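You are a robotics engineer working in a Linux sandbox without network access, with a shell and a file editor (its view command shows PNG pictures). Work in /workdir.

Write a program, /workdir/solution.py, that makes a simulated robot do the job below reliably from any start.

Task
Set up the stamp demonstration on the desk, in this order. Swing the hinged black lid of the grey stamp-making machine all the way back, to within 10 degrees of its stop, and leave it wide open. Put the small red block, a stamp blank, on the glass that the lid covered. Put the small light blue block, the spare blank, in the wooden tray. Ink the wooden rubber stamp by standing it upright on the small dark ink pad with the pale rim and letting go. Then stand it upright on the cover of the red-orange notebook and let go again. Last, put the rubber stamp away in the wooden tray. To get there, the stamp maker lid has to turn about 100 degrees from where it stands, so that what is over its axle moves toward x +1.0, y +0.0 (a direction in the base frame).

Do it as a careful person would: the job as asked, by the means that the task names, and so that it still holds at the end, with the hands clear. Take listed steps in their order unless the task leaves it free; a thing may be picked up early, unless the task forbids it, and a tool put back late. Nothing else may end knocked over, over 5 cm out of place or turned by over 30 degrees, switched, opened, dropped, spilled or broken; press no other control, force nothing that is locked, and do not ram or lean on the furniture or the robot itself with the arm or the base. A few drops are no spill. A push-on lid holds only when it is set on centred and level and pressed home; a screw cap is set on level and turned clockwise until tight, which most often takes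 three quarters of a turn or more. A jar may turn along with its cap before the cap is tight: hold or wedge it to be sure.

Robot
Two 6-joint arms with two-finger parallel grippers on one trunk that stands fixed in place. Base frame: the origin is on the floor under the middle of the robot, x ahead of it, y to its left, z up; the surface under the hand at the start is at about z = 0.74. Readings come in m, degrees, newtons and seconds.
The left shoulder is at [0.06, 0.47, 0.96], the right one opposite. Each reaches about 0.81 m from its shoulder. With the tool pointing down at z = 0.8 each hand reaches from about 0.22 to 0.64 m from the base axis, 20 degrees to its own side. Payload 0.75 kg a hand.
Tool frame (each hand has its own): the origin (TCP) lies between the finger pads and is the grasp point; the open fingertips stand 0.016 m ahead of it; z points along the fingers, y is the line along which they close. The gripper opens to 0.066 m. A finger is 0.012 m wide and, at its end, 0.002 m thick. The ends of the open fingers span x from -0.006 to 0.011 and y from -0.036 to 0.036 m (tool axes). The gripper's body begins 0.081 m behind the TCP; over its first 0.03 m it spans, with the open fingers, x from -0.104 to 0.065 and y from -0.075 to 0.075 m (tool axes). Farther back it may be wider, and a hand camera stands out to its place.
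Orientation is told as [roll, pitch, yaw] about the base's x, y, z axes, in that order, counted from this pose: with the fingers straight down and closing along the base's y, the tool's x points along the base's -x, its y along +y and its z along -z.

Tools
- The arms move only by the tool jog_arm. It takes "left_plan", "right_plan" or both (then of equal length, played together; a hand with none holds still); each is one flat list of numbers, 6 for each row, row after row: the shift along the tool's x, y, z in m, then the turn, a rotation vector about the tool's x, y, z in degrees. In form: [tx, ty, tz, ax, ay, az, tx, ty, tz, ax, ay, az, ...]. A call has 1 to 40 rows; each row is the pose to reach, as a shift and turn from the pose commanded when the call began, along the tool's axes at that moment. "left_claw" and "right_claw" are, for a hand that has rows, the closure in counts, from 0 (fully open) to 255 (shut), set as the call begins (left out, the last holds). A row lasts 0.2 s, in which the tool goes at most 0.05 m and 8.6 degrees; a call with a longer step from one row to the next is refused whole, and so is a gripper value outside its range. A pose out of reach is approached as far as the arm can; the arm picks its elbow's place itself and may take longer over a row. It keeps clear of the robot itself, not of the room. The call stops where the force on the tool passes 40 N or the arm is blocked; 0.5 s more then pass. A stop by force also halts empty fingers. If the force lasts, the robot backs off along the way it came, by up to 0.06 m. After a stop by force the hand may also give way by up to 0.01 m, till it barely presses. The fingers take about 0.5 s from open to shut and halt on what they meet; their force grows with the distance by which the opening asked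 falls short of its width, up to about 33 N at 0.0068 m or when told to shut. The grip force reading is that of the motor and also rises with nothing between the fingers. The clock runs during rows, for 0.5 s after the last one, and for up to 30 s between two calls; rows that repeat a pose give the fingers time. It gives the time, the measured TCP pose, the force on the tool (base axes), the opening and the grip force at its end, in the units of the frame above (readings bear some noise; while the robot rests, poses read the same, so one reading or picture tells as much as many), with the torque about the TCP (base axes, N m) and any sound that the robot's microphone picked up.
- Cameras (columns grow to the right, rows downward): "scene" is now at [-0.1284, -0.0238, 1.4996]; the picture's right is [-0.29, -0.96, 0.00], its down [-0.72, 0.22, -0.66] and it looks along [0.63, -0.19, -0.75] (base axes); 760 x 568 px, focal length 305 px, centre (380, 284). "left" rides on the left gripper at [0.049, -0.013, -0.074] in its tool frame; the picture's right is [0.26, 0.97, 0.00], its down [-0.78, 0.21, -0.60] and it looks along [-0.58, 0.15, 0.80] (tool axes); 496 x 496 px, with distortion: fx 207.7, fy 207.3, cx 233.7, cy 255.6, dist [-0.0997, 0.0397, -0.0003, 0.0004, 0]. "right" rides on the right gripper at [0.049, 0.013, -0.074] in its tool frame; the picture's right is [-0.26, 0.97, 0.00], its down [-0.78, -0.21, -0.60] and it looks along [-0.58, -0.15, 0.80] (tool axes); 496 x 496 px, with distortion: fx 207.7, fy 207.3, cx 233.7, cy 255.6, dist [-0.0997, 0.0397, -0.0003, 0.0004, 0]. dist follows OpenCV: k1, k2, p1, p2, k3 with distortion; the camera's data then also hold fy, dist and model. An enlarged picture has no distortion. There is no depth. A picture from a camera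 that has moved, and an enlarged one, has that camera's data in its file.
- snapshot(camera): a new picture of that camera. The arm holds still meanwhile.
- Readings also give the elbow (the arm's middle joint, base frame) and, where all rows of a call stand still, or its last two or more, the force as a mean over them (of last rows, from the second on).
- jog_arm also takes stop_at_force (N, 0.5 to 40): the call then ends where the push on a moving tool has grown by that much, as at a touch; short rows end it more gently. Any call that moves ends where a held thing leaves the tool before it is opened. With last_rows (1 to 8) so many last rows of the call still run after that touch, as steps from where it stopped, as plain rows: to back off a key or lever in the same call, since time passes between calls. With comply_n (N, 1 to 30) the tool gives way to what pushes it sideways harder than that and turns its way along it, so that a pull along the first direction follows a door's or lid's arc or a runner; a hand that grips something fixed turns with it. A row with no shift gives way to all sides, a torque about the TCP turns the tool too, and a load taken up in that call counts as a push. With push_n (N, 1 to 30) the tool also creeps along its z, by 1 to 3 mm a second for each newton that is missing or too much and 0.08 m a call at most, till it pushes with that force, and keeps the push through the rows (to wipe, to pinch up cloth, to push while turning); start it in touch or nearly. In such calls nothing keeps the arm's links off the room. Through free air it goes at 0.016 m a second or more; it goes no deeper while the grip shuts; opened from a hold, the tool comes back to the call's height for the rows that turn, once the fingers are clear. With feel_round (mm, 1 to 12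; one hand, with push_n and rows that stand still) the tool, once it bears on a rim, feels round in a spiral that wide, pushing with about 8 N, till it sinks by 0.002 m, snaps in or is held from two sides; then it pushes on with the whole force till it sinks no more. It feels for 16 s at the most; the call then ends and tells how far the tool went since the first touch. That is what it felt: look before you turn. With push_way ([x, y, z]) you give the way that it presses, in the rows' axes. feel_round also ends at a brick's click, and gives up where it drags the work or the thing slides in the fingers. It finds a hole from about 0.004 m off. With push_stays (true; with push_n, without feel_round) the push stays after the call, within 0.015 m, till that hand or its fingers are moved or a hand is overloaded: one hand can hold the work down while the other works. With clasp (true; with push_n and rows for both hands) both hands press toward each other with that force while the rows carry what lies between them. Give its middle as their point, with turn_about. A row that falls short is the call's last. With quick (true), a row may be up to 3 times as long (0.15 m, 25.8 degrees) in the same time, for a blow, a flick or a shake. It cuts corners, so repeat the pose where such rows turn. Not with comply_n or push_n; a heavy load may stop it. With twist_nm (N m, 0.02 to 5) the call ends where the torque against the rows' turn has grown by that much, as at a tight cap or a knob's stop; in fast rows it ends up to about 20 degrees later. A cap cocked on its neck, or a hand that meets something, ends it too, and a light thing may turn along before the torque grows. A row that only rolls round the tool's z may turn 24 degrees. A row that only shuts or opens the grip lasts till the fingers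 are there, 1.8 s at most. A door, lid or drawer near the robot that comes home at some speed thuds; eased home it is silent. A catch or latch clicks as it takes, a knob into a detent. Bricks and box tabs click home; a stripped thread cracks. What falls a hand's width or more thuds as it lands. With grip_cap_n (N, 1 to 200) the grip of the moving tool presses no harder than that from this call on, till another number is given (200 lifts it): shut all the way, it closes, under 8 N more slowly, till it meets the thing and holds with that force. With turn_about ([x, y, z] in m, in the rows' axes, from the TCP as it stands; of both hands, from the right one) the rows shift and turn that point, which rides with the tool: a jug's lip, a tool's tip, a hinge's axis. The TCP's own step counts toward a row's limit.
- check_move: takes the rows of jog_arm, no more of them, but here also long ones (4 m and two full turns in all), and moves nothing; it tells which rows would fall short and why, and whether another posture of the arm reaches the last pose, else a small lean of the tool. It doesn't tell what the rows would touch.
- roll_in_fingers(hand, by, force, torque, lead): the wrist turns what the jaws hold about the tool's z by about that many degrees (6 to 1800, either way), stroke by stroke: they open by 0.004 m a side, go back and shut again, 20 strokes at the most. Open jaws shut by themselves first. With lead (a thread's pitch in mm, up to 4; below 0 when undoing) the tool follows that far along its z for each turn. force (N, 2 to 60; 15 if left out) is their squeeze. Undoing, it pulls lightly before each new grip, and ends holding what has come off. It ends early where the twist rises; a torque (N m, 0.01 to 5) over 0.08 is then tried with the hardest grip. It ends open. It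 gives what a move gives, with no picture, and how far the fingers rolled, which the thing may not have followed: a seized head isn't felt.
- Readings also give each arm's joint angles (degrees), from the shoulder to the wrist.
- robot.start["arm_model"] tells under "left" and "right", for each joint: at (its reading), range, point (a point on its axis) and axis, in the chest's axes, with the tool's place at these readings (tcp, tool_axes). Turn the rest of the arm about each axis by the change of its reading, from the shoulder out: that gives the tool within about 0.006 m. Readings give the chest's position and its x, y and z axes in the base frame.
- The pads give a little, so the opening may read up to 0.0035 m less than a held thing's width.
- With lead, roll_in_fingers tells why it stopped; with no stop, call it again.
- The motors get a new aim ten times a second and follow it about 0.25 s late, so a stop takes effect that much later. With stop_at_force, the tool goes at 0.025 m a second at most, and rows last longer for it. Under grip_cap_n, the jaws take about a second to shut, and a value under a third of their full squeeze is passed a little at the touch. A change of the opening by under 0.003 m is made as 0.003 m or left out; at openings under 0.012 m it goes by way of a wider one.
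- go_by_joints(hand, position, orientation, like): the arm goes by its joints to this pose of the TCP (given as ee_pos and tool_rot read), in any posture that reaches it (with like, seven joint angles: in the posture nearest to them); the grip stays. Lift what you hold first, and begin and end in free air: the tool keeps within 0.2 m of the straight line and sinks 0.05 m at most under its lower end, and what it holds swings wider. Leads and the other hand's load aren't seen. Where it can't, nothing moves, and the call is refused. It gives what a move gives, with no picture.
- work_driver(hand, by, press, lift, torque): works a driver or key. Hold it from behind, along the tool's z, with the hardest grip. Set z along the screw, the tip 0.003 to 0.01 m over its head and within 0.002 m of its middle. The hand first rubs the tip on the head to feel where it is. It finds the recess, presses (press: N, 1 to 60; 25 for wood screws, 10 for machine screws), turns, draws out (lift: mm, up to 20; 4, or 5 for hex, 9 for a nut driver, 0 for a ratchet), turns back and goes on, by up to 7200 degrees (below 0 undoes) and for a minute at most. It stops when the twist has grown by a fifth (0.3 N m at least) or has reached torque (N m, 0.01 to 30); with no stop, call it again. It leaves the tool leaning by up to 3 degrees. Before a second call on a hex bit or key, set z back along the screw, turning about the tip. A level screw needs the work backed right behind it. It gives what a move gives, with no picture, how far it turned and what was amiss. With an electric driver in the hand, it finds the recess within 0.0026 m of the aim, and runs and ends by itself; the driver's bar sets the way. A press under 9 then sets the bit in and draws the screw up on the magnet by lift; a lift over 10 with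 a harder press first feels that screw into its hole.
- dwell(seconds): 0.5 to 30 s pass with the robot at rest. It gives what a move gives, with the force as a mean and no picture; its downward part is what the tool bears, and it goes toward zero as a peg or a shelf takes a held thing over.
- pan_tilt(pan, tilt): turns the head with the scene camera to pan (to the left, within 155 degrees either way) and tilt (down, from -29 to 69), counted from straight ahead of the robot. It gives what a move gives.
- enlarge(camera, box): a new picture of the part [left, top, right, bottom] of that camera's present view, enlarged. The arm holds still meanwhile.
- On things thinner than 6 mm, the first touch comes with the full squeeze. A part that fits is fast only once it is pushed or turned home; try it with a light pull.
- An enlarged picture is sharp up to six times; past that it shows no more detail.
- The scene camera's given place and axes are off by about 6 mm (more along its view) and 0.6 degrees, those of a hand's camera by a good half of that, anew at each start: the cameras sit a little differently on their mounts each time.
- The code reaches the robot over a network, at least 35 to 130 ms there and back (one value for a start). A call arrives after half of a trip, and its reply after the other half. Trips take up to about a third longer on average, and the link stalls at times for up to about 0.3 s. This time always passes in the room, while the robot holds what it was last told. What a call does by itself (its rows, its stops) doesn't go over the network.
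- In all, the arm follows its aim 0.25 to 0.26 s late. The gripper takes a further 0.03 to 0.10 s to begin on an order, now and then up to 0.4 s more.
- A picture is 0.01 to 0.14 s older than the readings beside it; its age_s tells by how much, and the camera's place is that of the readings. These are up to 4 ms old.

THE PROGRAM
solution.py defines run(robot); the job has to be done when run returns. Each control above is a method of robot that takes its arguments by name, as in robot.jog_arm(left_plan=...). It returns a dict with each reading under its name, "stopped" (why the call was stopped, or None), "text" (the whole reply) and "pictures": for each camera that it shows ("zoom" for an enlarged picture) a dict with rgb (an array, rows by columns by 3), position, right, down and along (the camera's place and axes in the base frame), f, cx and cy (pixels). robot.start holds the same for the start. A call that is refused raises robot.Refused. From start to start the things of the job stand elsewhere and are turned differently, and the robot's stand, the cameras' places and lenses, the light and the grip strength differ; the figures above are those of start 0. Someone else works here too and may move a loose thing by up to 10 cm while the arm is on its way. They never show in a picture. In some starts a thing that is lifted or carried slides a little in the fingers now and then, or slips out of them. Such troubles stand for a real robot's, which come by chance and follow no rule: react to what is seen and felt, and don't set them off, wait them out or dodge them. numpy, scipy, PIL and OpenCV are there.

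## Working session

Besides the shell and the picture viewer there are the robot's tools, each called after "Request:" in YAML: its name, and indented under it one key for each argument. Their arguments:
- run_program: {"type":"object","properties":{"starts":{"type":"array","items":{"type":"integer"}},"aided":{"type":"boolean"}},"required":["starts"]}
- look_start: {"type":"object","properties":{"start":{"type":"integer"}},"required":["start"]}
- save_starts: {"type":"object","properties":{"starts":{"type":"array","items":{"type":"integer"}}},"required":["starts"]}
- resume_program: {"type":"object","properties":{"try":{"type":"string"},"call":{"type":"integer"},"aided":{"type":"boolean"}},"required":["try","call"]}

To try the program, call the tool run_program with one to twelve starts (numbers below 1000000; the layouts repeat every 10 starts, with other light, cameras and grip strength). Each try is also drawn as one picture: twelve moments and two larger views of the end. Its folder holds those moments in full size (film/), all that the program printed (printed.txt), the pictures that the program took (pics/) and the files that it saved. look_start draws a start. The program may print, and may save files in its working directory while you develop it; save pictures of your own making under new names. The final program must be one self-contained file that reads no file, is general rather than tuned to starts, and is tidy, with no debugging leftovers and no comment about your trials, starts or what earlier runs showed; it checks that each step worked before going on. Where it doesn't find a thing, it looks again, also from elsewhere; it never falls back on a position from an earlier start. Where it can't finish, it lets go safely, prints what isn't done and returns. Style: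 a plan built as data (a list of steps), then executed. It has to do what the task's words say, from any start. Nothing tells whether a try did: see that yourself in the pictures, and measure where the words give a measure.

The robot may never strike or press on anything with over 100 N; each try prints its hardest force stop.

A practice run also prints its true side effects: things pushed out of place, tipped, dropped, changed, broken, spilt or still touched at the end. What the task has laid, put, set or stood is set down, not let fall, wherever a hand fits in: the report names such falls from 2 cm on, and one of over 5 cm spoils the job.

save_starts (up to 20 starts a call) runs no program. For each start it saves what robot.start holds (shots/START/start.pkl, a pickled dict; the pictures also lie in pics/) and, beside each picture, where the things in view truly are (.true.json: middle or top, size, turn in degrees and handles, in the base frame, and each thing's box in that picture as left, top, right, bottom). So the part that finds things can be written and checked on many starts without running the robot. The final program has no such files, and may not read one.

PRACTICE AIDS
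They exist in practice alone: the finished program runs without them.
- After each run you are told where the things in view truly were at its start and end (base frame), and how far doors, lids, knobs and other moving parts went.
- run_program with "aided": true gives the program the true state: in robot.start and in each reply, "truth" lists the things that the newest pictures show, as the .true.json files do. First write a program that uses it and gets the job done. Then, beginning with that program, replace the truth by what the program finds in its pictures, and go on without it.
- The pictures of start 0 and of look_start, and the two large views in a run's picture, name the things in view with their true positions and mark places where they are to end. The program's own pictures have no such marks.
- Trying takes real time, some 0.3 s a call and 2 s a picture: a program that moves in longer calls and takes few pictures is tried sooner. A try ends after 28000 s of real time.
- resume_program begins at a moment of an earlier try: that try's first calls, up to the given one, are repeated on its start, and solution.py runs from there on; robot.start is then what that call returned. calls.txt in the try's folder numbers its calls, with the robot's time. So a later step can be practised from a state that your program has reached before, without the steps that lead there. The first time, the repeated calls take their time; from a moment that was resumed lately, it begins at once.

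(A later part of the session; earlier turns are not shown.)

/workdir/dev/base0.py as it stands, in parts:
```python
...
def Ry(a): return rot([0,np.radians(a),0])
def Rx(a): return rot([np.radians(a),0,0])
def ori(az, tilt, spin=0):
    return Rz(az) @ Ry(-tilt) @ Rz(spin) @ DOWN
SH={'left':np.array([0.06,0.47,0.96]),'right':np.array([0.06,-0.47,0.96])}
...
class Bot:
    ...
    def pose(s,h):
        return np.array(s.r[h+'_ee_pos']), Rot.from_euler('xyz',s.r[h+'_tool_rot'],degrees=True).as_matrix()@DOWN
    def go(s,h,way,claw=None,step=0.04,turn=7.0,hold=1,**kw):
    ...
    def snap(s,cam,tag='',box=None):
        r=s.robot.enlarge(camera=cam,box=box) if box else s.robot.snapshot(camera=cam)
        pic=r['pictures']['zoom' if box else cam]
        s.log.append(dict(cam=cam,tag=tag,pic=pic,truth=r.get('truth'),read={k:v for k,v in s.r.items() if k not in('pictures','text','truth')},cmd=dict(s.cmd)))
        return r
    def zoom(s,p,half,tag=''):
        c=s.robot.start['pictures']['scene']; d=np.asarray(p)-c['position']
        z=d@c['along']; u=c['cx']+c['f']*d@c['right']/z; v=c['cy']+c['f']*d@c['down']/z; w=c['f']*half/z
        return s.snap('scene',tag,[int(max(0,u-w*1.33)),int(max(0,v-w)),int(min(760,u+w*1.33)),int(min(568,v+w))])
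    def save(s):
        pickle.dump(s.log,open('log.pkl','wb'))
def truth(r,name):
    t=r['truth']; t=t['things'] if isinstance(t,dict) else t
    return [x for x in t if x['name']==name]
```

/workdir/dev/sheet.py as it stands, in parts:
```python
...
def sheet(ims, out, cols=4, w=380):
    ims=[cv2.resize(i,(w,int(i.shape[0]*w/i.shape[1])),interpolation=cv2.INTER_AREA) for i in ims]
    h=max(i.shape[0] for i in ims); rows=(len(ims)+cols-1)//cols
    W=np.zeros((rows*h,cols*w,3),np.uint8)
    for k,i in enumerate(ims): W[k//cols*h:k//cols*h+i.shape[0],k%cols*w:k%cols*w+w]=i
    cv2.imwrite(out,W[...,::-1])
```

View /workdir/tmp/a.png

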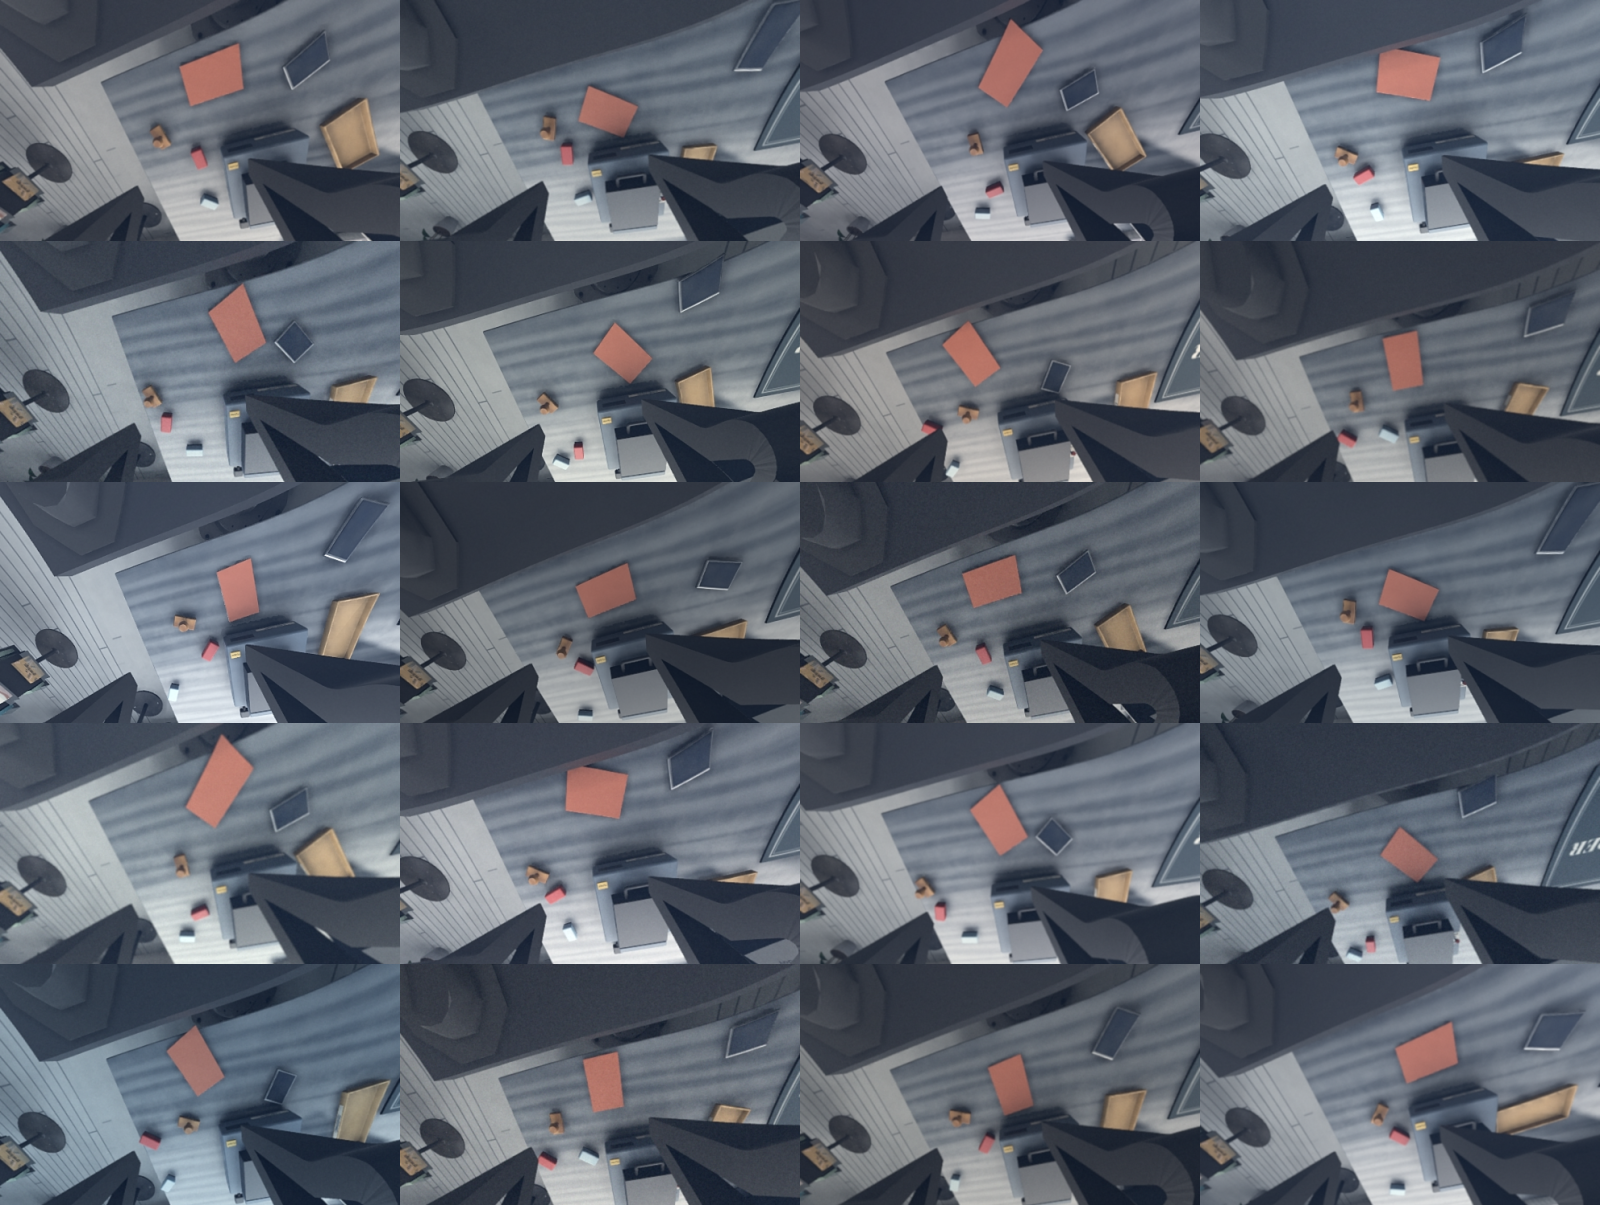

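View /workdir/tmp/b.png

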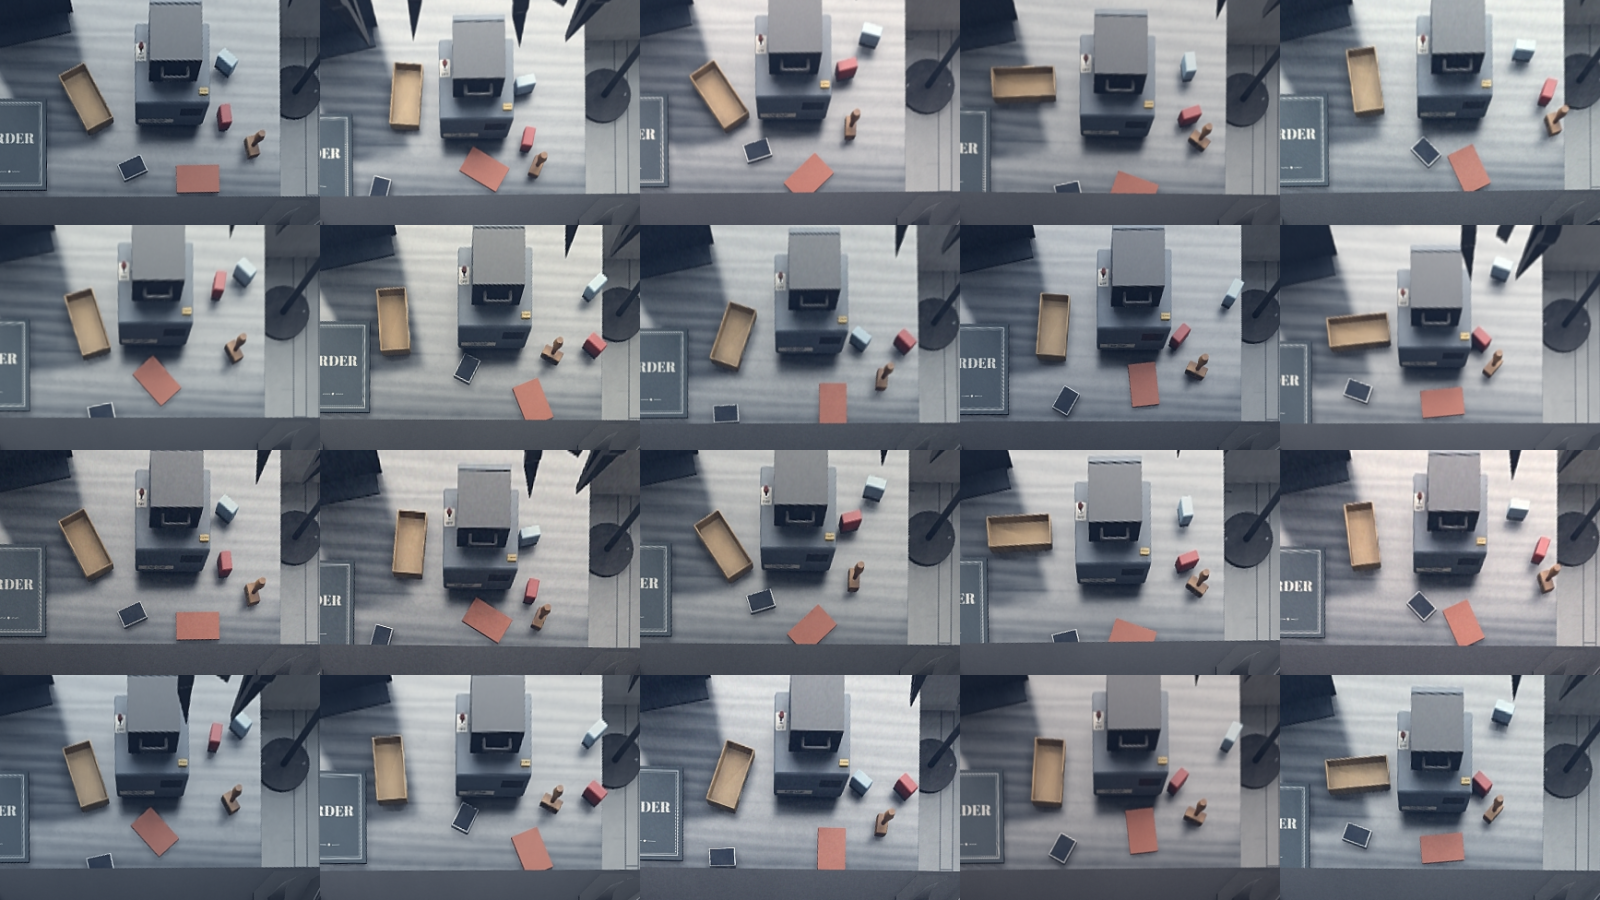

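```bash
cd /workdir; cat > dev/vis0.py <<'EOF'
import numpy as np, cv2, pickle, itertools
from scipy.spatial.transform import Rotation as Rot
from scipy.optimize import least_squares
DOWN = np.diag([-1.0, 1.0, -1.0])
def rot(v): return Rot.from_rotvec(v).as_matrix()
def rotvec(R): return Rot.from_matrix(R).as_rotvec()
def Rz(a): return rot([0,0,np.radians(a)])
class View:
    def __init__(s,pic):
        rgb=pic['rgb']; s.pos=np.array(pic['position'],float)
        s.R=Rot.from_matrix(np.column_stack([pic['right'],pic['down'],pic['along']])).as_matrix()
        s.f,s.c=pic['f'],np.array([pic['cx'],pic['cy']],float)
        s.valid=np.ones(rgb.shape[:2],bool)
        if 'dist' in pic:
            K=np.array([[pic['f'],0,pic['cx']],[0,pic['fy'],pic['cy']],[0,0,1]]); s.c=s.c+25
            N=np.array([[s.f,0,s.c[0]],[0,s.f,s.c[1]],[0,0,1]])
            mx,my=cv2.initUndistortRectifyMap(K,np.array(pic['dist']),None,N,(546,546),cv2.CV_32FC1)
            s.valid=(mx>0)&(mx<495)&(my>0)&(my<495)
            rgb=cv2.remap(rgb,mx,my,cv2.INTER_CUBIC,borderMode=cv2.BORDER_REPLICATE)
        s.rgb=rgb
        im=cv2.GaussianBlur(rgb.astype('f4'),(0,0),0.8)
        L=im.mean(2); a=im[...,0]-im[...,1]; b=(im[...,0]+im[...,1])/2-im[...,2]
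        l,aa,bb=L[::4,::4].ravel(),a[::4,::4].ravel(),b[::4,::4].ravel()
        keep=np.hypot(aa+3,bb+8)<30
        for lim in (15,9,6):
            pa,pb=np.polyfit(l[keep],aa[keep],3),np.polyfit(l[keep],bb[keep],3)
            keep=np.hypot(aa-np.polyval(pa,l),bb-np.polyval(pb,l))<lim
        s.L=L; s.a=a-np.polyval(pa,L); s.b=b-np.polyval(pb,L)
    def project(s,P,pos=None,R=None):
        d=(P-(s.pos if pos is None else pos))@(s.R if R is None else R)
        return s.c+s.f*d[...,:2]/np.maximum(d[...,2:],1e-3)
def box(sx,sy,z0,z1,r=0.0,at=(0,0)):
    c=np.array(list(itertools.product([-1,1],repeat=3)),float)
    h=np.array([sx/2,sy/2,(z1-z0)/2]); m=np.array([at[0],at[1],(z0+z1)/2])
    if r==0: return m+c*h
    d=np.array([v for v in itertools.product([0,1],repeat=3) if any(v)],float); d/=np.linalg.norm(d,axis=1)[:,None]
    return (m+c[:,None]*(h-r+r*d[None])).reshape(-1,3)
def lathe(*prof):
    a=np.linspace(0,2*np.pi,16,endpoint=False)
    return np.array([[r*np.cos(t),r*np.sin(t),z] for r,z in prof for t in a])
def outline(parts,proj,step=3.0):
    hulls=[]
    for P in parts:
        uv=proj(P); i=cv2.convexHull(uv.astype('f4'),returnPoints=False)[:,0]; hulls.append((P[i],uv[i]))
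    X,N=[],[]
    for k,(P,uv) in enumerate(hulls):
        e=np.roll(uv,-1,0)-uv; l=np.linalg.norm(e,axis=1); cum=np.r_[0,np.cumsum(l)]
        t=np.arange(step/2,cum[-1],max(step,cum[-1]/150)); j=np.searchsorted(cum,t)-1; w=((t-cum[j])/l[j])[:,None]
        x=P[j]*(1-w)+np.roll(P,-1,0)[j]*w; n=np.c_[e[j,1],-e[j,0]]/l[j,None]
        q=proj(x); keep=np.ones(len(x),bool)
        for m,(_,o) in enumerate(hulls):
            if m!=k:
                g=np.roll(o,-1,0)-o; gn=np.c_[g[:,1],-g[:,0]]/(np.linalg.norm(g,axis=1)[:,None]+1e-9)
                keep&=((q[:,None]-o[None])*gn[None]).sum(2).max(1)>1.0
        X.append(x[keep]); N.append(n[keep])
    return np.vstack(X),np.vstack(N)
def sample(im,uv): return cv2.remap(im.astype('f4'),uv[...,0].astype('f4'),uv[...,1].astype('f4'),cv2.INTER_LINEAR,borderMode=cv2.BORDER_REPLICATE)
def find_edges(im,uv,n,L):
    t=np.arange(-L-2,L+2.01,0.5); g=sample(im,uv[:,None]+t[None,:,None]*n[:,None])
    d=(g[:,:-8]+g[:,1:-7]+g[:,2:-6]+g[:,3:-5]*0.7-g[:,5:-3]*0.7-g[:,6:-2]-g[:,7:-1]-g[:,8:])/3.7; t=t[4:-4]
    j=np.clip((d*np.exp(-0.5*(t/L)**2)).argmax(1),1,len(t)-2); i=np.arange(len(j))
    a,b,c=d[i,j-1],d[i,j],d[i,j+1]
    return t[j]+0.25*np.clip((a-c)/np.minimum(a-2*b+c,-1e-6),-2,2), b
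SHAPE={'self-inking stamp blank':[box(.062,.034,.008,.038,.005)],
 'finished work tray':[box(.2,.095,0,.025,.002)],
 'pocket notebook':[box(.09,.14,0.007,.008)],
 'rubber stamp':[box(.064,.034,.004,.022,.003),lathe((.007,.022),(.008,.045)),lathe((.008,.045),(.015,.060),(.011,.074))],
 'ink pad':[box(.085,.06,0.014,.015)]}
EOF
cat > dev/cal1.py <<'EOF'
import sys; sys.path.insert(0,'dev')
from vis0 import *; from sheet import sheet
import json
T=json.load(open('shots/0/pics/000_scene.true.json'))['things']
objs=[]
for k,t in enumerate(T):
    if t['name'] in SHAPE and k!=2 and t['name']!='ink pad':
        objs.append([P@Rz(t['yaw']).T+[t['centre'][0],t['centre'][1],0.74] for P in SHAPE[t['name']]])
objs.append([box(.014,.024,.831,.838,.001,(0.48,-0.218))])
ims=[]
for run in sys.argv[1:]:
  for l in pickle.load(open(f'runs/{run}/log.pkl','rb')):
    if l['cam']=='scene': continue
    v=View(l['pic']); h=l['cam']
    warm=np.clip((0.6*v.a+0.8*v.b)/(v.L+30)*4,0,1.0)
    tcp=np.array(l['read'][h+'_ee_pos']); Rt=Rot.from_euler('xyz',l['read'][h+'_tool_rot'],degrees=True).as_matrix()@DOWN
    def cam(x):
        E=rot(x[3:]); return tcp+x[:3]+E@(v.pos-tcp), E@v.R
    best=None
    for pitch in (-0.07,0,0.07):
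      az=np.arctan2(tcp[1]-(0.47 if h=='left' else -0.47),tcp[0]-0.06)
      x=np.r_[0,0,0,pitch*np.array([-np.sin(az),np.cos(az),0])]
      for L in (20,14,10,6,4,3,3):
        X,N,Q=[],[],[]
        for o in objs:
            if ((o[0]-cam(x)[0])@cam(x)[1])[:,2].min()<0.03: continue
            P,n=outline(o,lambda P:v.project(P,*cam(x))); uv=v.project(P,*cam(x))
            ok=(uv>15).all(1)&(uv<530).all(1)
            if ok.sum()<5: continue
            P,n,uv=P[ok],n[ok],uv[ok]
            t,g=find_edges(warm,uv,n,L); ok=g>0.3
            X.append(P[ok]);N.append(n[ok]);Q.append((uv+t[:,None]*n)[ok])
        X,N,Q=map(np.vstack,(X,N,Q))
        f=lambda x: np.r_[((v.project(X,*cam(x))-Q)*N).sum(1),x[:3]/0.01,x[3:]/0.1]
        r=least_squares(f,x,loss='cauchy',f_scale=L/4,x_scale=0.01); x=r.x
      good=(np.abs(f(x)[:-6])<1).sum()
      if best is None or good>best[0]: best=(good,x,len(X),r)
    good,x,n,r=best; sd=np.sqrt(np.diag(np.linalg.inv(r.jac.T@r.jac)))
    A=Rz(np.degrees(az))
    print(h[0],l['tag'].ljust(28),good,n,'dp(arm frame)',np.round(A.T@x[:3]*1000,1),'rot',np.round(np.degrees(A.T@x[3:]),2),'tool',np.round(np.degrees(Rt.T@x[3:]),1),'sd',np.round(sd[:3].max()*1000,1), np.round(l['read'][h+'_joint angles'])[[0,1,3,4,5,6]])
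    im=v.rgb.copy()
    for o in objs:
        if ((o[0]-cam(x)[0])@cam(x)[1])[:,2].min()<0.03: continue
        for u in v.project(outline(o,lambda P:v.project(P,*cam(x)))[0],*cam(x)):
            if (u>0).all() and (u<545).all(): im[int(u[1]+.5),int(u[0]+.5)]=(0,255,0)
    ims.append(im)
sheet([ims[i] for i in (1,2,3,4,5,6,15,16,17,18,19,21)],'tmp/a.png',4,400)
EOF
python3 dev/cal1.py 003_start0 003_start10 | grep -v '0.52\|(0.6,\|0.0, 0.92\|0.38,\|40 -80'
```

```text
r start                        199 252 dp(arm frame) [-5.5  2.9 -8.8] rot [-3.75 -1.75 -1.69] tool [ 1.9 -3.7  1.7] sd 3.8 [ 37.  -4.  72.   0. 112.  37.]
r (0.36, -0.25, 1.0) 0 0       241 287 dp(arm frame) [-1.9  6.7 -2.9] rot [-5.2  -1.85  0.03] tool [ 5.2 -1.8 -0.1] sd 1.3 [36.  3. 98. -0. 79. -0.]
r (0.36, -0.25, 0.93) 0 0      225 316 dp(arm frame) [ 1.4  2.9 -1.8] rot [-4.28 -1.29  0.74] tool [ 4.3 -1.3 -0.8] sd 0.6 [ 36.   7. 106.  -0.  67.  -0.]
r (0.36, -0.25, 0.93) 0 60     204 290 dp(arm frame) [ 2.4  3.8 -3.2] rot [-4.26 -2.03  0.39] tool [ 3.9  2.7 -0.4] sd 1.0 [ 36.   7. 106.  -0.  67. -60.]
r (0.36, -0.25, 0.93) 0 -60    162 190 dp(arm frame) [-1.4  3.8 -2.8] rot [-3.82 -1.22  0.84] tool [ 0.9 -3.9 -0.9] sd 0.9 [ 36.   7. 106.  -0.  66.  60.]
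r (0.36, -0.25, 0.93) 30 0     110 135 dp(arm frame) [3.4 2.8 0.2] rot [-2.   -0.75  1.31] tool [ 1.1 -0.7 -2.1] sd 0.9 [ 36.  -6. 130.  -0.  27.  -0.]
r (0.36, -0.25, 0.93) 55 0     142 155 dp(arm frame) [ 3.1  8.  -0.6] rot [-0.88 -1.01  2.6 ] tool [-1.6 -1.  -2.2] sd 1.4 [ 36. -10. 147.  -0. -12.   0.]
r (0.36, -0.2, 0.93) 40 80     122 162 dp(arm frame) [ 0.3  6.7 -2.2] rot [-1.22  0.57  1.5 ] tool [-0.6  0.1 -1.9] sd 0.7 [  41.   -5.  132. -173.  -13.   94.]
r (0.36, -0.25, 1.0) 0 0       98 117 dp(arm frame) [ 5.1  4.4 -8. ] rot [0.22 0.49 4.47] tool [-4.3  0.4 -1.4] sd 2.3 [  44.   -3.  146. -176.   33.  176.]
l start                        41 44 dp(arm frame) [-27.7  73.1   0.9] rot [-4.37 -3.43 -1.21] tool [ 4.4 -3.4  1.3] sd 19.8 [  0. -18.  87.   0. 112.   0.]
l (0.4, 0.15, 1.0) 0 0         123 146 dp(arm frame) [ 3.4 -3.1 10.3] rot [ 0.36 -0.8  -0.79] tool [-0.4 -0.8  0.8] sd 1.7 [43. 22. 72. -0. 87.  0.]
l (0.4, 0.12, 0.9) 0 0         97 116 dp(arm frame) [-5.3 -0.8  6.5] rot [-0.89 -3.32 -1.24] tool [ 0.9 -3.3  1.2] sd 2.6 [46. 30. 76. -0. 73.  0.]
l (0.4, 0.12, 0.9) 0 60        116 124 dp(arm frame) [ 4.8 -6.   0.6] rot [ 1.01 -1.45 -0.77] tool [ 0.7 -1.6  0.8] sd 2.5 [46. 30. 77. -0. 73. 60.]
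l (0.4, 0.12, 0.9) 0 -60       160 238 dp(arm frame) [ 2.8 -1.8 12.4] rot [ 0.34 -0.19 -0.98] tool [-0.4  0.2  1. ] sd 0.8 [ 46.  30.  77.  -0.  73. -60.]
l (0.5, 0.14, 0.9) 25 0        106 128 dp(arm frame) [-14.4   2.1   3.4] rot [-1.28 -6.42 -0.76] tool [ 1.4 -6.4  0.2] sd 1.9 [37. 29. 85. -0. 42.  0.]
l (0.33, 0.0, 0.9) 0 0         154 187 dp(arm frame) [ 4.  -4.9  2.8] rot [ 0.43 -1.73 -1.01] tool [-0.4 -1.7  1. ] sd 0.7 [60. 42. 57. -1. 82.  0.]
l (0.3, -0.12, 0.92) 45 0      196 220 dp(arm frame) [ 0.2 -8.1  3.7] rot [ 1.25 -2.02 -0.62] tool [-0.5 -2.   1.3] sd 0.6 [68. 36. 78. -1. 23.  1.]
l (0.4, 0.15, 1.0) 0 0         122 141 dp(arm frame) [ 4.8 -2.8 10.9] rot [ 0.36 -0.37 -0.77] tool [-0.4 -0.4  0.8] sd 1.7 [43. 23. 72. -0. 87. -0.]
r start                        171 205 dp(arm frame) [-3.8  3.1 -3. ] rot [-3.44 -2.02 -1.12] tool [ 0.7 -3.9  1.1] sd 7.0 [ 49.  -3.  71.  -0. 113.  49.]
r (0.36, -0.25, 1.0) 0 0       252 286 dp(arm frame) [-3.3  8.   2.8] rot [-4.56 -2.09  0.59] tool [ 4.5 -2.1 -0.7] sd 1.3 [36.  3. 97.  0. 80. -0.]
r (0.36, -0.25, 0.93) 0 0      251 323 dp(arm frame) [-0.8  4.9  4.5] rot [-3.85 -1.65  1.26] tool [ 3.8 -1.6 -1.3] sd 0.6 [ 36.   7. 106.   0.  67.  -0.]
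r (0.36, -0.25, 0.93) 0 60     201 283 dp(arm frame) [-1.5  3.8  3. ] rot [-3.66 -1.93  0.97] tool [ 3.5  2.2 -1. ] sd 1.0 [ 36.   7. 106.   0.  67. -60.]
r (0.36, -0.25, 0.93) 0 -60    161 188 dp(arm frame) [-0.6  5.9  3.4] rot [-3.89 -1.68  1.46] tool [ 0.5 -4.2 -1.5] sd 1.0 [ 36.   7. 106.   0.  66.  60.]
r (0.36, -0.25, 0.93) 30 0     118 138 dp(arm frame) [-1.9  5.2  4.7] rot [-1.89 -1.26  1.91] tool [ 0.7 -1.3 -2.6] sd 0.9 [ 36.  -6. 130.   0.  28.  -0.]
r (0.36, -0.25, 0.93) 55 0     143 157 dp(arm frame) [-2.7  9.   2.6] rot [-0.76 -1.19  3.2 ] tool [-2.2 -1.2 -2.5] sd 1.3 [ 36. -10. 147.  -0. -12.   0.]
r (0.36, -0.2, 0.93) 40 80     139 156 dp(arm frame) [-6.9  9.1 -0. ] rot [-1.95  0.33  2.1 ] tool [-0.3  0.2 -2.9] sd 0.7 [  41.   -5.  132. -173.  -13.   96.]
r (0.36, -0.25, 1.0) 0 0       96 116 dp(arm frame) [-1.8  6.9 -5.6] rot [0.02 0.21 4.63] tool [-4.3  0.1 -1.7] sd 3.1 [  44.   -3.  146. -175.   32.  176.]
l start                        52 69 dp(arm frame) [-165.7 -515.   164.3] rot [ 51.46 -10.95  12.4 ] tool [-51.3 -11.  -12.9] sd 28.1 [  0. -18.  87.   0. 112.   0.]
l (0.4, 0.15, 1.0) 0 0         116 138 dp(arm frame) [-0.3  1.8 -5.9] rot [ 0.02 -1.95 -0.41] tool [-0.  -2.   0.4] sd 3.6 [43. 22. 71. -0. 88.  1.]
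l (0.4, 0.12, 0.9) 0 0         101 120 dp(arm frame) [-5.   2.5 -5.5] rot [-1.3  -3.68 -0.62] tool [ 1.3 -3.7  0.6] sd 2.8 [46. 30. 77. -0. 73.  0.]
l (0.4, 0.12, 0.9) 0 60        123 133 dp(arm frame) [  3.6  -2.8 -11.3] rot [ 0.93 -1.47 -0.03] tool [ 0.8 -1.5  0. ] sd 2.2 [46. 30. 77. -0. 73. 60.]
l (0.4, 0.12, 0.9) 0 -60       161 239 dp(arm frame) [ 4.6 -2.1 -0. ] rot [ 0.42 -0.22 -0.2 ] tool [-0.4  0.3  0.2] sd 0.8 [ 46.  30.  77.  -0.  73. -60.]
l (0.5, 0.14, 0.9) 25 0        104 125 dp(arm frame) [-6.7  3.3 -6.7] rot [-1.36 -6.29 -0.  ] tool [ 1.2 -6.3 -0.6] sd 1.6 [37. 29. 86. -0. 42. -0.]
l (0.33, 0.0, 0.9) 0 0         156 185 dp(arm frame) [ 6.4 -3.2 -8.8] rot [ 0.39 -1.43 -0.14] tool [-0.4 -1.4  0.1] sd 0.7 [60. 42. 57. -1. 81.  0.]
l (0.3, -0.12, 0.92) 45 0      195 216 dp(arm frame) [10.1 -5.4 -3.6] rot [ 0.67 -1.88 -0.1 ] tool [-0.4 -1.9  0.5] sd 0.6 [68. 36. 78. -1. 23.  0.]
l (0.4, 0.15, 1.0) 0 0         114 131 dp(arm frame) [-0.4  0.6 -4.4] rot [ 0.2  -1.85 -0.36] tool [-0.2 -1.9  0.3] sd 3.4 [44. 24. 72. -0. 87.  0.]
```

View /workdir/tmp/a.png

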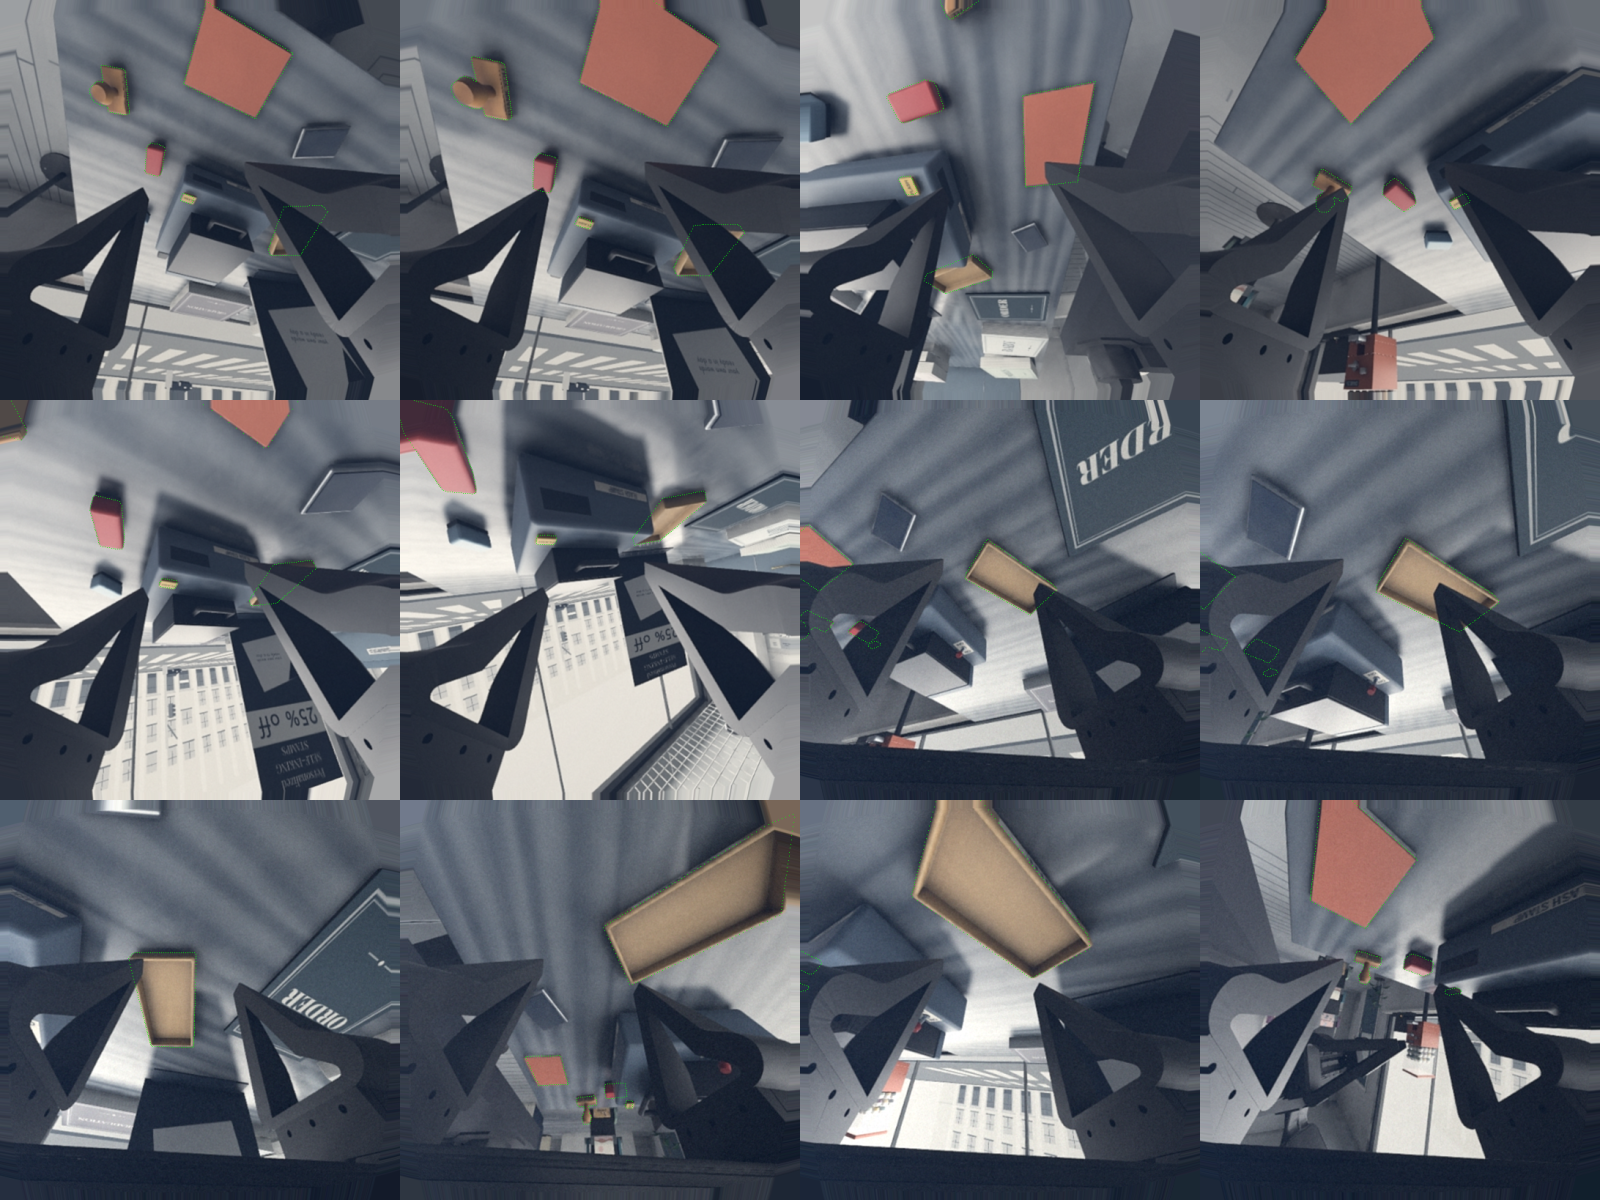

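```bash
cd /workdir/dev && cat > kin0.py <<'EOF'
L1,L2,L3,KINK=0.3059,0.3,0.1998,11.31
M=Ry(-90)@DOWN
SIGN={'right':np.ones(6),'left':np.array([-1,1,1,-1,1,-1.])}
def fk(h,q):
    A=Rz(q[0]); e=SH[h]+A@Ry(q[1]+KINK)@[0,0,L1]; F=A@Ry(q[1]+q[2]-90); w=e+F@[L2,0,0]
    R=F@Rx(q[3])@Ry(q[4])@Rx(q[5])@M
    return w+L3*R[:,2],R
def ik(h,p,R):
    d=np.asarray(p)-L3*R[:,2]-SH[h]; r=np.hypot(d[0],d[1]); D=np.hypot(r,d[2])
    if D>L1+L2-1e-4: return None
    q0=np.degrees(np.arctan2(d[1],d[0]))
    q1=90-np.degrees(np.arctan2(d[2],r)+np.arccos((L1**2+D*D-L2**2)/(2*L1*D)))-KINK
    q2=KINK+np.degrees(np.arccos((D*D-L1**2-L2**2)/(2*L1*L2)))
    W=(Rz(q0)@Ry(q1+q2-90)).T@R@M.T
    return np.array([q0,q1,q2,*np.degrees([np.arctan2(W[1,0],-W[2,0]),np.arccos(W[0,0]),np.arctan2(W[0,1],W[0,2])])])
def frame(z,y):
    z=np.array(z,float); z/=np.linalg.norm(z); y=np.array(y,float); y-=z*(y@z); y/=np.linalg.norm(y)
    return np.column_stack([np.cross(y,z),y,z])
def jgo(b,h,*poses,**kw):
    way=[]; q0=ik(h,*b.cmd[h])
    for p,R in poses:
        q1=ik(h,p,R); n=int(np.abs(q1-q0).max()/4)+1
        way+=[fk(h,q0+(q1-q0)*i/n) for i in range(1,n+1)]; q0=q1
    return b.go(h,way,**kw)
EOF
cat > t.py <<'EOF'
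exec(open('base0.py').read()); exec(open('kin0.py').read())
st=pickle.load(open('../shots/1/start.pkl','rb')); b=Bot(type('R',(),{'start':st}))
for h in SH: print(np.round(ik(h,*b.pose(h)),1), np.array(st[h+'_joint angles'])[[0,1,3,4,5,6]]*SIGN[h], fk(h,ik(h,*b.pose(h)))[0]-b.pose(h)[0])
for piv in ([0.663,-0.13,0.89],[0.613,-0.08,0.89],[0.663,-0.08,0.89]):
 for az in (0,15):
  for sg in (1,-1):
    print(piv,az,sg)
    for th,al in ((0,20),(25,22),(50,25),(75,28),(100,30)):
        p=piv+Ry(th)@[-0.178,0,-0.021]; z=Rz(az)@Ry(al)@[1,0,0]; R=frame(z,sg*np.cross(z,[0,1,0]))
        q=ik('right',p,R); print('   ',th,None if q is None else np.round(q), np.round(R[:,0],1))
EOF
python3 t.py | head -60
```

```text
[-60.1  25.3  29.9  -0.  125.  -60.1] [-6.010e+01  2.540e+01  2.970e+01 -1.000e-01  1.251e+02 -6.010e+01] [-1.66533454e-16  3.46944695e-16  4.44089210e-16]
[5.950e+01 1.210e+01 5.110e+01 1.000e-01 1.173e+02 5.940e+01] [5.950e+01 1.220e+01 5.090e+01 1.000e-01 1.174e+02 5.940e+01] [ 1.11022302e-16 -5.55111512e-17  0.00000000e+00]
[0.663, -0.13, 0.89] 0 1
    0 [  55.   36.  105. -104.   53. -131.] [0. 1. 0.]
    25 [  54.   26.  102.  -93.   49. -148.] [-0.  1.  0.]
    50 [  49.   23.   90.  -77.   45. -172.] [0. 1. 0.]
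    75 [ 43.  29.  69. -58.  45. 163.] [-0.  1.  0.]
    100 [ 38.  47.  34. -41.  53. 139.] [-0.  1.  0.]
[0.663, -0.13, 0.89] 0 -1
    0 [  55.   36.  105. -104.   53.   49.] [ 0. -1. -0.]
    25 [ 54.  26. 102. -93.  49.  32.] [ 0. -1. -0.]
    50 [ 49.  23.  90. -77.  45.   8.] [ 0. -1. -0.]
    75 [ 43.  29.  69. -58.  45. -17.] [ 0. -1. -0.]
    100 [ 38.  47.  34. -41.  53. -41.] [ 0. -1. -0.]
[0.663, -0.13, 0.89] 15 1
    0 [  50.   32.  114. -129.   44. -113.] [-0.2  1.   0.1]
    25 [  49.   21.  111. -114.   34. -132.] [-0.2  1.   0.1]
    50 [  45.   18.   98.  -85.   27. -165.] [-0.2  1.   0.1]
    75 [ 39.  24.  78. -50.  28. 155.] [-0.2  1.   0.1]
    100 [ 33.  39.  49. -27.  37. 129.] [-0.2  1.   0.1]
[0.663, -0.13, 0.89] 15 -1
    0 [  50.   32.  114. -129.   44.   67.] [ 0.2 -1.  -0.1]
    25 [  49.   21.  111. -114.   34.   48.] [ 0.2 -1.  -0.1]
    50 [ 45.  18.  98. -85.  27.  15.] [ 0.2 -1.  -0.1]
    75 [ 39.  24.  78. -50.  28. -25.] [ 0.2 -1.  -0.1]
    100 [ 33.  39.  49. -27.  37. -51.] [ 0.2 -1.  -0.1]
[0.613, -0.08, 0.89] 0 1
    0 [  64.   38.  100.  -95.   58. -135.] [0. 1. 0.]
    25 [  63.   28.   98.  -86.   56. -151.] [-0.  1.  0.]
    50 [  58.   25.   87.  -74.   53. -171.] [0. 1. 0.]
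    75 [ 51.  30.  68. -60.  53. 168.] [-0.  1.  0.]
    100 [ 45.  45.  38. -47.  57. 147.] [-0.  1.  0.]
[0.613, -0.08, 0.89] 0 -1
    0 [ 64.  38. 100. -95.  58.  45.] [ 0. -1. -0.]
    25 [ 63.  28.  98. -86.  56.  29.] [ 0. -1. -0.]
    50 [ 58.  25.  87. -74.  53.   9.] [ 0. -1. -0.]
    75 [ 51.  30.  68. -60.  53. -12.] [ 0. -1. -0.]
    100 [ 45.  45.  38. -47.  57. -33.] [ 0. -1. -0.]
[0.613, -0.08, 0.89] 15 1
    0 [  60.   33.  110. -116.   48. -119.] [-0.2  1.   0.1]
    25 [  59.   22.  108. -103.   41. -138.] [-0.2  1.   0.1]
    50 [  54.   18.   97.  -82.   35. -164.] [-0.2  1.   0.1]
    75 [ 47.  23.  78. -57.  34. 166.] [-0.2  1.   0.1]
    100 [ 41.  36.  53. -37.  39. 142.] [-0.2  1.   0.1]
[0.613, -0.08, 0.89] 15 -1
    0 [  60.   33.  110. -116.   48.   61.] [ 0.2 -1.  -0.1]
    25 [  59.   22.  108. -103.   41.   42.] [ 0.2 -1.  -0.1]
    50 [ 54.  18.  97. -82.  35.  16.] [ 0.2 -1.  -0.1]
    75 [ 47.  23.  78. -57.  34. -14.] [ 0.2 -1.  -0.1]
    100 [ 41.  36.  53. -37.  39. -38.] [ 0.2 -1.  -0.1]
[0.663, -0.08, 0.89] 0 1
    0 [  59.   41.   93.  -97.   54. -139.] [0. 1. 0.]
    25 [  58.   32.   91.  -87.   52. -155.] [-0.  1.  0.]
    50 [  53.   30.   78.  -72.   50. -177.] [0. 1. 0.]
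    75 [ 47.  38.  54. -55.  52. 159.] [-0.  1.  0.]
    100 None [-0.  1.  0.]
[0.663, -0.08, 0.89] 0 -1
    0 [ 59.  41.  93. -97.  54.  41.] [ 0. -1. -0.]
    25 [ 58.  32.  91. -87.  52.  25.] [ 0. -1. -0.]
    50 [ 53.  30.  78. -72.  50.   3.] [ 0. -1. -0.]
```

```bash
cd /workdir/dev && cat > exp2.py <<'EOF'
def run(robot):
    b=Bot(robot); h='right'
    lid=truth(robot.start,'stamp maker lid')[0]; piv=np.array(lid['pivot'])
    b.zoom(piv+[-0.12,0,-0.05],0.15,'machine')
    c=robot.start['pictures']['scene']['position']
    p=np.array([0.36,-0.2,1.0]); d=(p-c)/np.linalg.norm(p-c)
    z=np.array([0,0,-1.]); z=z-d*(z@d); z=-z if z[2]>0 else z
    for name,R in (('front',ori(-20,0)),('side',ori(70,0))):
        jgo(b,h,(p,R),hold=3); b.zoom(p+[0,0,0.07],0.14,name)
    for claw in (0,128,255):
        b.go(h,[b.cmd[h]],claw=claw,hold=3); b.snap(h,f'claw{claw}')
    def at(th,al,az=5,back=0.005):
        z=Rz(az)@Ry(al)@[1,0,0]
        return piv+Ry(th)@[-0.178,0,-0.021]-back*z, frame(z,-np.cross(z,[0,1,0]))
    p,R=at(0,20,back=0.07)
    jgo(b,h,(p+[0,0,0.05],R),(p,R),claw=130,hold=3); b.snap(h,'pre'); b.zoom(piv+[-0.2,0,0],0.15,'pre')
    b.go(h,[at(0,20)],step=0.015,hold=2); b.snap(h,'at'); b.zoom(piv+[-0.15,0,0],0.1,'at')
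    b.go(h,[at(0,20)],claw=255,hold=3,grip_cap_n=15); b.snap(h,'shut')
    th0=0
    for th1 in (20,40,60,80,100):
        r=b.go(h,[at(t,20+t*0.1,5+t*0.1) for t in np.arange(th0+4,th1+1,4)],hold=2); th0=th1
        r=b.zoom(piv+[-0.08,0,0.05],0.2,f'th{th1}'); print('  lid',truth(r,'stamp maker lid')[0]['now'],truth(r,'stamp maker')[0]['centre'])
        b.snap(h,f'th{th1}')
    b.go(h,[b.cmd[h]],claw=130,hold=3)
    p,R=b.cmd[h]
    b.go(h,[(p-0.06*R[:,2],R)],step=0.015)
    r=b.zoom(piv+[-0.08,0,0.05],0.2,'open'); print('  lid',truth(r,'stamp maker lid')[0]['now'])
    p=piv+[-0.16,0,0.06]
    jgo(b,h,(p,ori(20,30)),claw=0,hold=2); b.snap(h,'glass')
    jgo(b,h,((0.3,-0.45,1.1),ori(0,0)))
    r=b.zoom(piv+[-0.08,0,0.05],0.2,'open'); print('  lid',truth(r,'stamp maker lid')[0]['now'])
    r=b.zoom(piv+[-0.08,0,-0.05],0.1,'glass')
    b.save()
EOF
cat base0.py kin0.py exp2.py > ../solution.py
```

```text
(no output)
```

Request:
run_program:
  starts: [0]
  aided: true

```text
start 0: the program ran to its end; ended at 50 s after 42 calls; force stops 0; side effects: none; picture: runs/004_start0/film.png
truly, at the start (base frame, m): stamp maker lid middle [0.571, -0.13, 0.872], turned to -0.0 degrees (shut 0.0, open 100.0); self-inking stamp blank middle [0.465, -0.306, 0.759], turned 7.0 degrees; self-inking stamp blank middle [0.641, -0.313, 0.759], turned 49.0 degrees; finished work tray middle [0.531, 0.137, 0.752], turned -152.0 degrees; rubber stamp middle [0.375, -0.398, 0.777], turned -167.0 degrees; ink pad middle [0.31, -0.011, 0.747], turned 114.0 degrees; pocket notebook middle [0.276, -0.224, 0.744], turned -179.0 degrees; flash key of the stamp maker middle [0.48, -0.218, 0.835], slid to -0.0 (shut 0.0, open 0.004); order clipboard middle [0.39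, 0.39, 0.744], turned -90.0 degrees
truly, at the end (base frame, m): stamp maker lid middle [0.655, -0.13, 0.983], turned to 96.3 degrees (shut 0.0, open 100.0); self-inking stamp blank middle [0.465, -0.306, 0.759], turned 7.0 degrees; stamp maker glass top [0.58, -0.13, 0.832], turned -90.0 degrees; self-inking stamp blank middle [0.641, -0.313, 0.759], turned 49.0 degrees; finished work tray middle [0.531, 0.137, 0.752], turned -152.0 degrees; rubber stamp middle [0.375, -0.398, 0.777], turned -167.0 degrees; ink pad middle [0.31, -0.011, 0.747], turned 114.0 degrees; pocket notebook middle [0.276, -0.224, 0.744], turned -179.0 degrees; flash key of the stamp maker middle [0.48, -0.218, 0.835], slid to -0.0 (shut 0.0, open 0.004); order clipboard middle [0.39, 0.39, 0.744], turned -90.0 degrees
truly, parts that move: stamp maker lid turns from 0 (shut) to 100 (open) degrees: -0 at the start, -0 to 98.2 on the way, 96.3 at the end; flash key of the stamp maker slides from 0 (shut) to 4 (open) mm: -0 at the start, -0 to -0 on the way, -0 at the end; stamp maker power switch turns from -25 (shut) to 25 (open) degrees: -25 at the start, -25 to -25 on the way, -25 at the end
 -6.5, -1.0] gap 0.0659 0.1 q [42.0, 9.1, 0.0, 89.7, -0.1, 81.2, -27.8]
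right t 12.1 p [ 0.3598 -0.2004  1.0015] err [-0.2 -0.4  1.5] [ 0.1 -0.1 -0.1] F [-6.2, -6.2, -2.1] gap 0.0331 0.0 q [42.0, 9.1, 0.0, 89.6, -0.1, 81.2, -28.0]
right t 13.8 p [ 0.3599 -0.2004  1.0014] err [-0.1 -0.4  1.4] [ 0.1 -0.1 -0.1] F [-3.1, -2.8, 0.5] gap 0.0 26.2 q [42.0, 9.1, 0.0, 89.6, -0.1, 81.2, -28.0]
right t 20.8 p [ 0.4214 -0.1328  0.8976] err [1.9 2.9 4.7] [ 0.4 -0.4  0.1] F [1.6, 2.0, 5.9] gap 0.0319 0.0 q [61.5, 25.7, 0.0, 117.3, -105.4, 54.4, 54.1]
right t 23.0 p [ 0.4798 -0.132   0.8739] err [-0.5 -1.6  3.2] [ 0.  -0.2 -0. ] F [-8.8, -9.3, 5.1] gap 0.0319 0.0 q [54.1, 33.1, 0.0, 109.2, -111.4, 49.9, 54.4]
right t 25.8 p [ 0.4807 -0.1307  0.8727] err [ 0.4 -0.3  2. ] [ 0.2  0.  -0. ] F [-6.7, -7.7, 2.3] gap 0.0099 18.2 q [54.1, 33.3, 0.0, 108.9, -111.3, 49.6, 54.4]
right t 28.0 p [ 0.4789 -0.1295  0.91  ] err [ -5.1   1.1 -23. ] [-1.5  1.8  0.3] F [-0.1, 7.6, -13.8] gap 0.0099 19.0 q [53.3, 26.1, 0.0, 108.8, -103.1, 43.0, 42.1]
  lid 12.3 [0.57, -0.13, 0.815]
right t 30.4 p [ 0.5013 -0.1261  0.9722] err [ -7.3   4.6 -18.2] [-0.7  1.5  0.3] F [-13.3, -2.9, -4.6] gap 0.0101 16.6 q [50.1, 20.1, 0.0, 102.8, -90.5, 36.3, 24.4]
  lid 34.2 [0.57, -0.13, 0.815]
right t 32.6 p [ 0.5429 -0.1249  1.0247] err [ -8.5   6.  -11.1] [0.3 1.4 0.5] F [-11.4, -4.6, -6.6] gap 0.0099 16.6 q [45.0, 19.5, 0.0, 91.3, -71.4, 30.8, 0.7]
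  lid 55.9 [0.57, -0.13, 0.815]
right t 34.8 p [ 0.6005 -0.1235  1.059 ] err [-6.6  7.5 -5. ] [0.7 0.5 0.4] F [-17.3, -10.6, -4.8] gap 0.0099 15.4 q [39.5, 25.6, 0.0, 74.1, -48.8, 30.4, -25.6]
  lid 78.2 [0.57, -0.13, 0.815]
right t 37.0 p [ 0.6624 -0.1216  1.0684] err [-6.6  9.5 -3. ] [0.7 0.6 0.7] F [-24.0, -12.2, -7.3] gap 0.0099 15.1 q [34.5, 37.6, 0.0, 50.8, -27.3, 36.4, -49.3]
  lid 98.2 [0.57, -0.13, 0.815]
right t 39.7 p [ 0.6623 -0.1213  1.0685] err [-6.7  9.8 -2.9] [1.  0.8 0.7] F [-6.5, -4.5, -3.3] gap 0.0329 0.0 q [34.5, 37.6, 0.0, 50.8, -27.0, 36.5, -49.3]
right t 41.3 p [ 0.6251 -0.1421  1.0803] err [  6.2   2.5 -21.1] [-1.2  1.9  0.1] F [21.1, 14.4, 3.1] gap 0.0329 0.1 q [35.4, 27.8, 0.0, 64.3, -30.9, 35.8, -45.9]
  lid 96.5
right t 46.3 p [ 0.5052 -0.1305  0.932 ] err [  2.2  -0.5 -18. ] [-1.3  1.2  0.1] F [14.4, 12.3, -2.8] gap 0.0657 0.2 q [41.0, 26.3, 0.0, 82.1, -14.6, 46.0, 28.5]
right t 49.8 p [ 0.3033 -0.4504  1.0944] err [ 3.3 -0.4 -5.6] [0.4 0.5 0.1] F [12.7, 1.7, 5.2] gap 0.0657 0.2 q [4.2, -21.1, 0.0, 104.8, 0.5, 96.8, 4.1]
  lid 96.3
```

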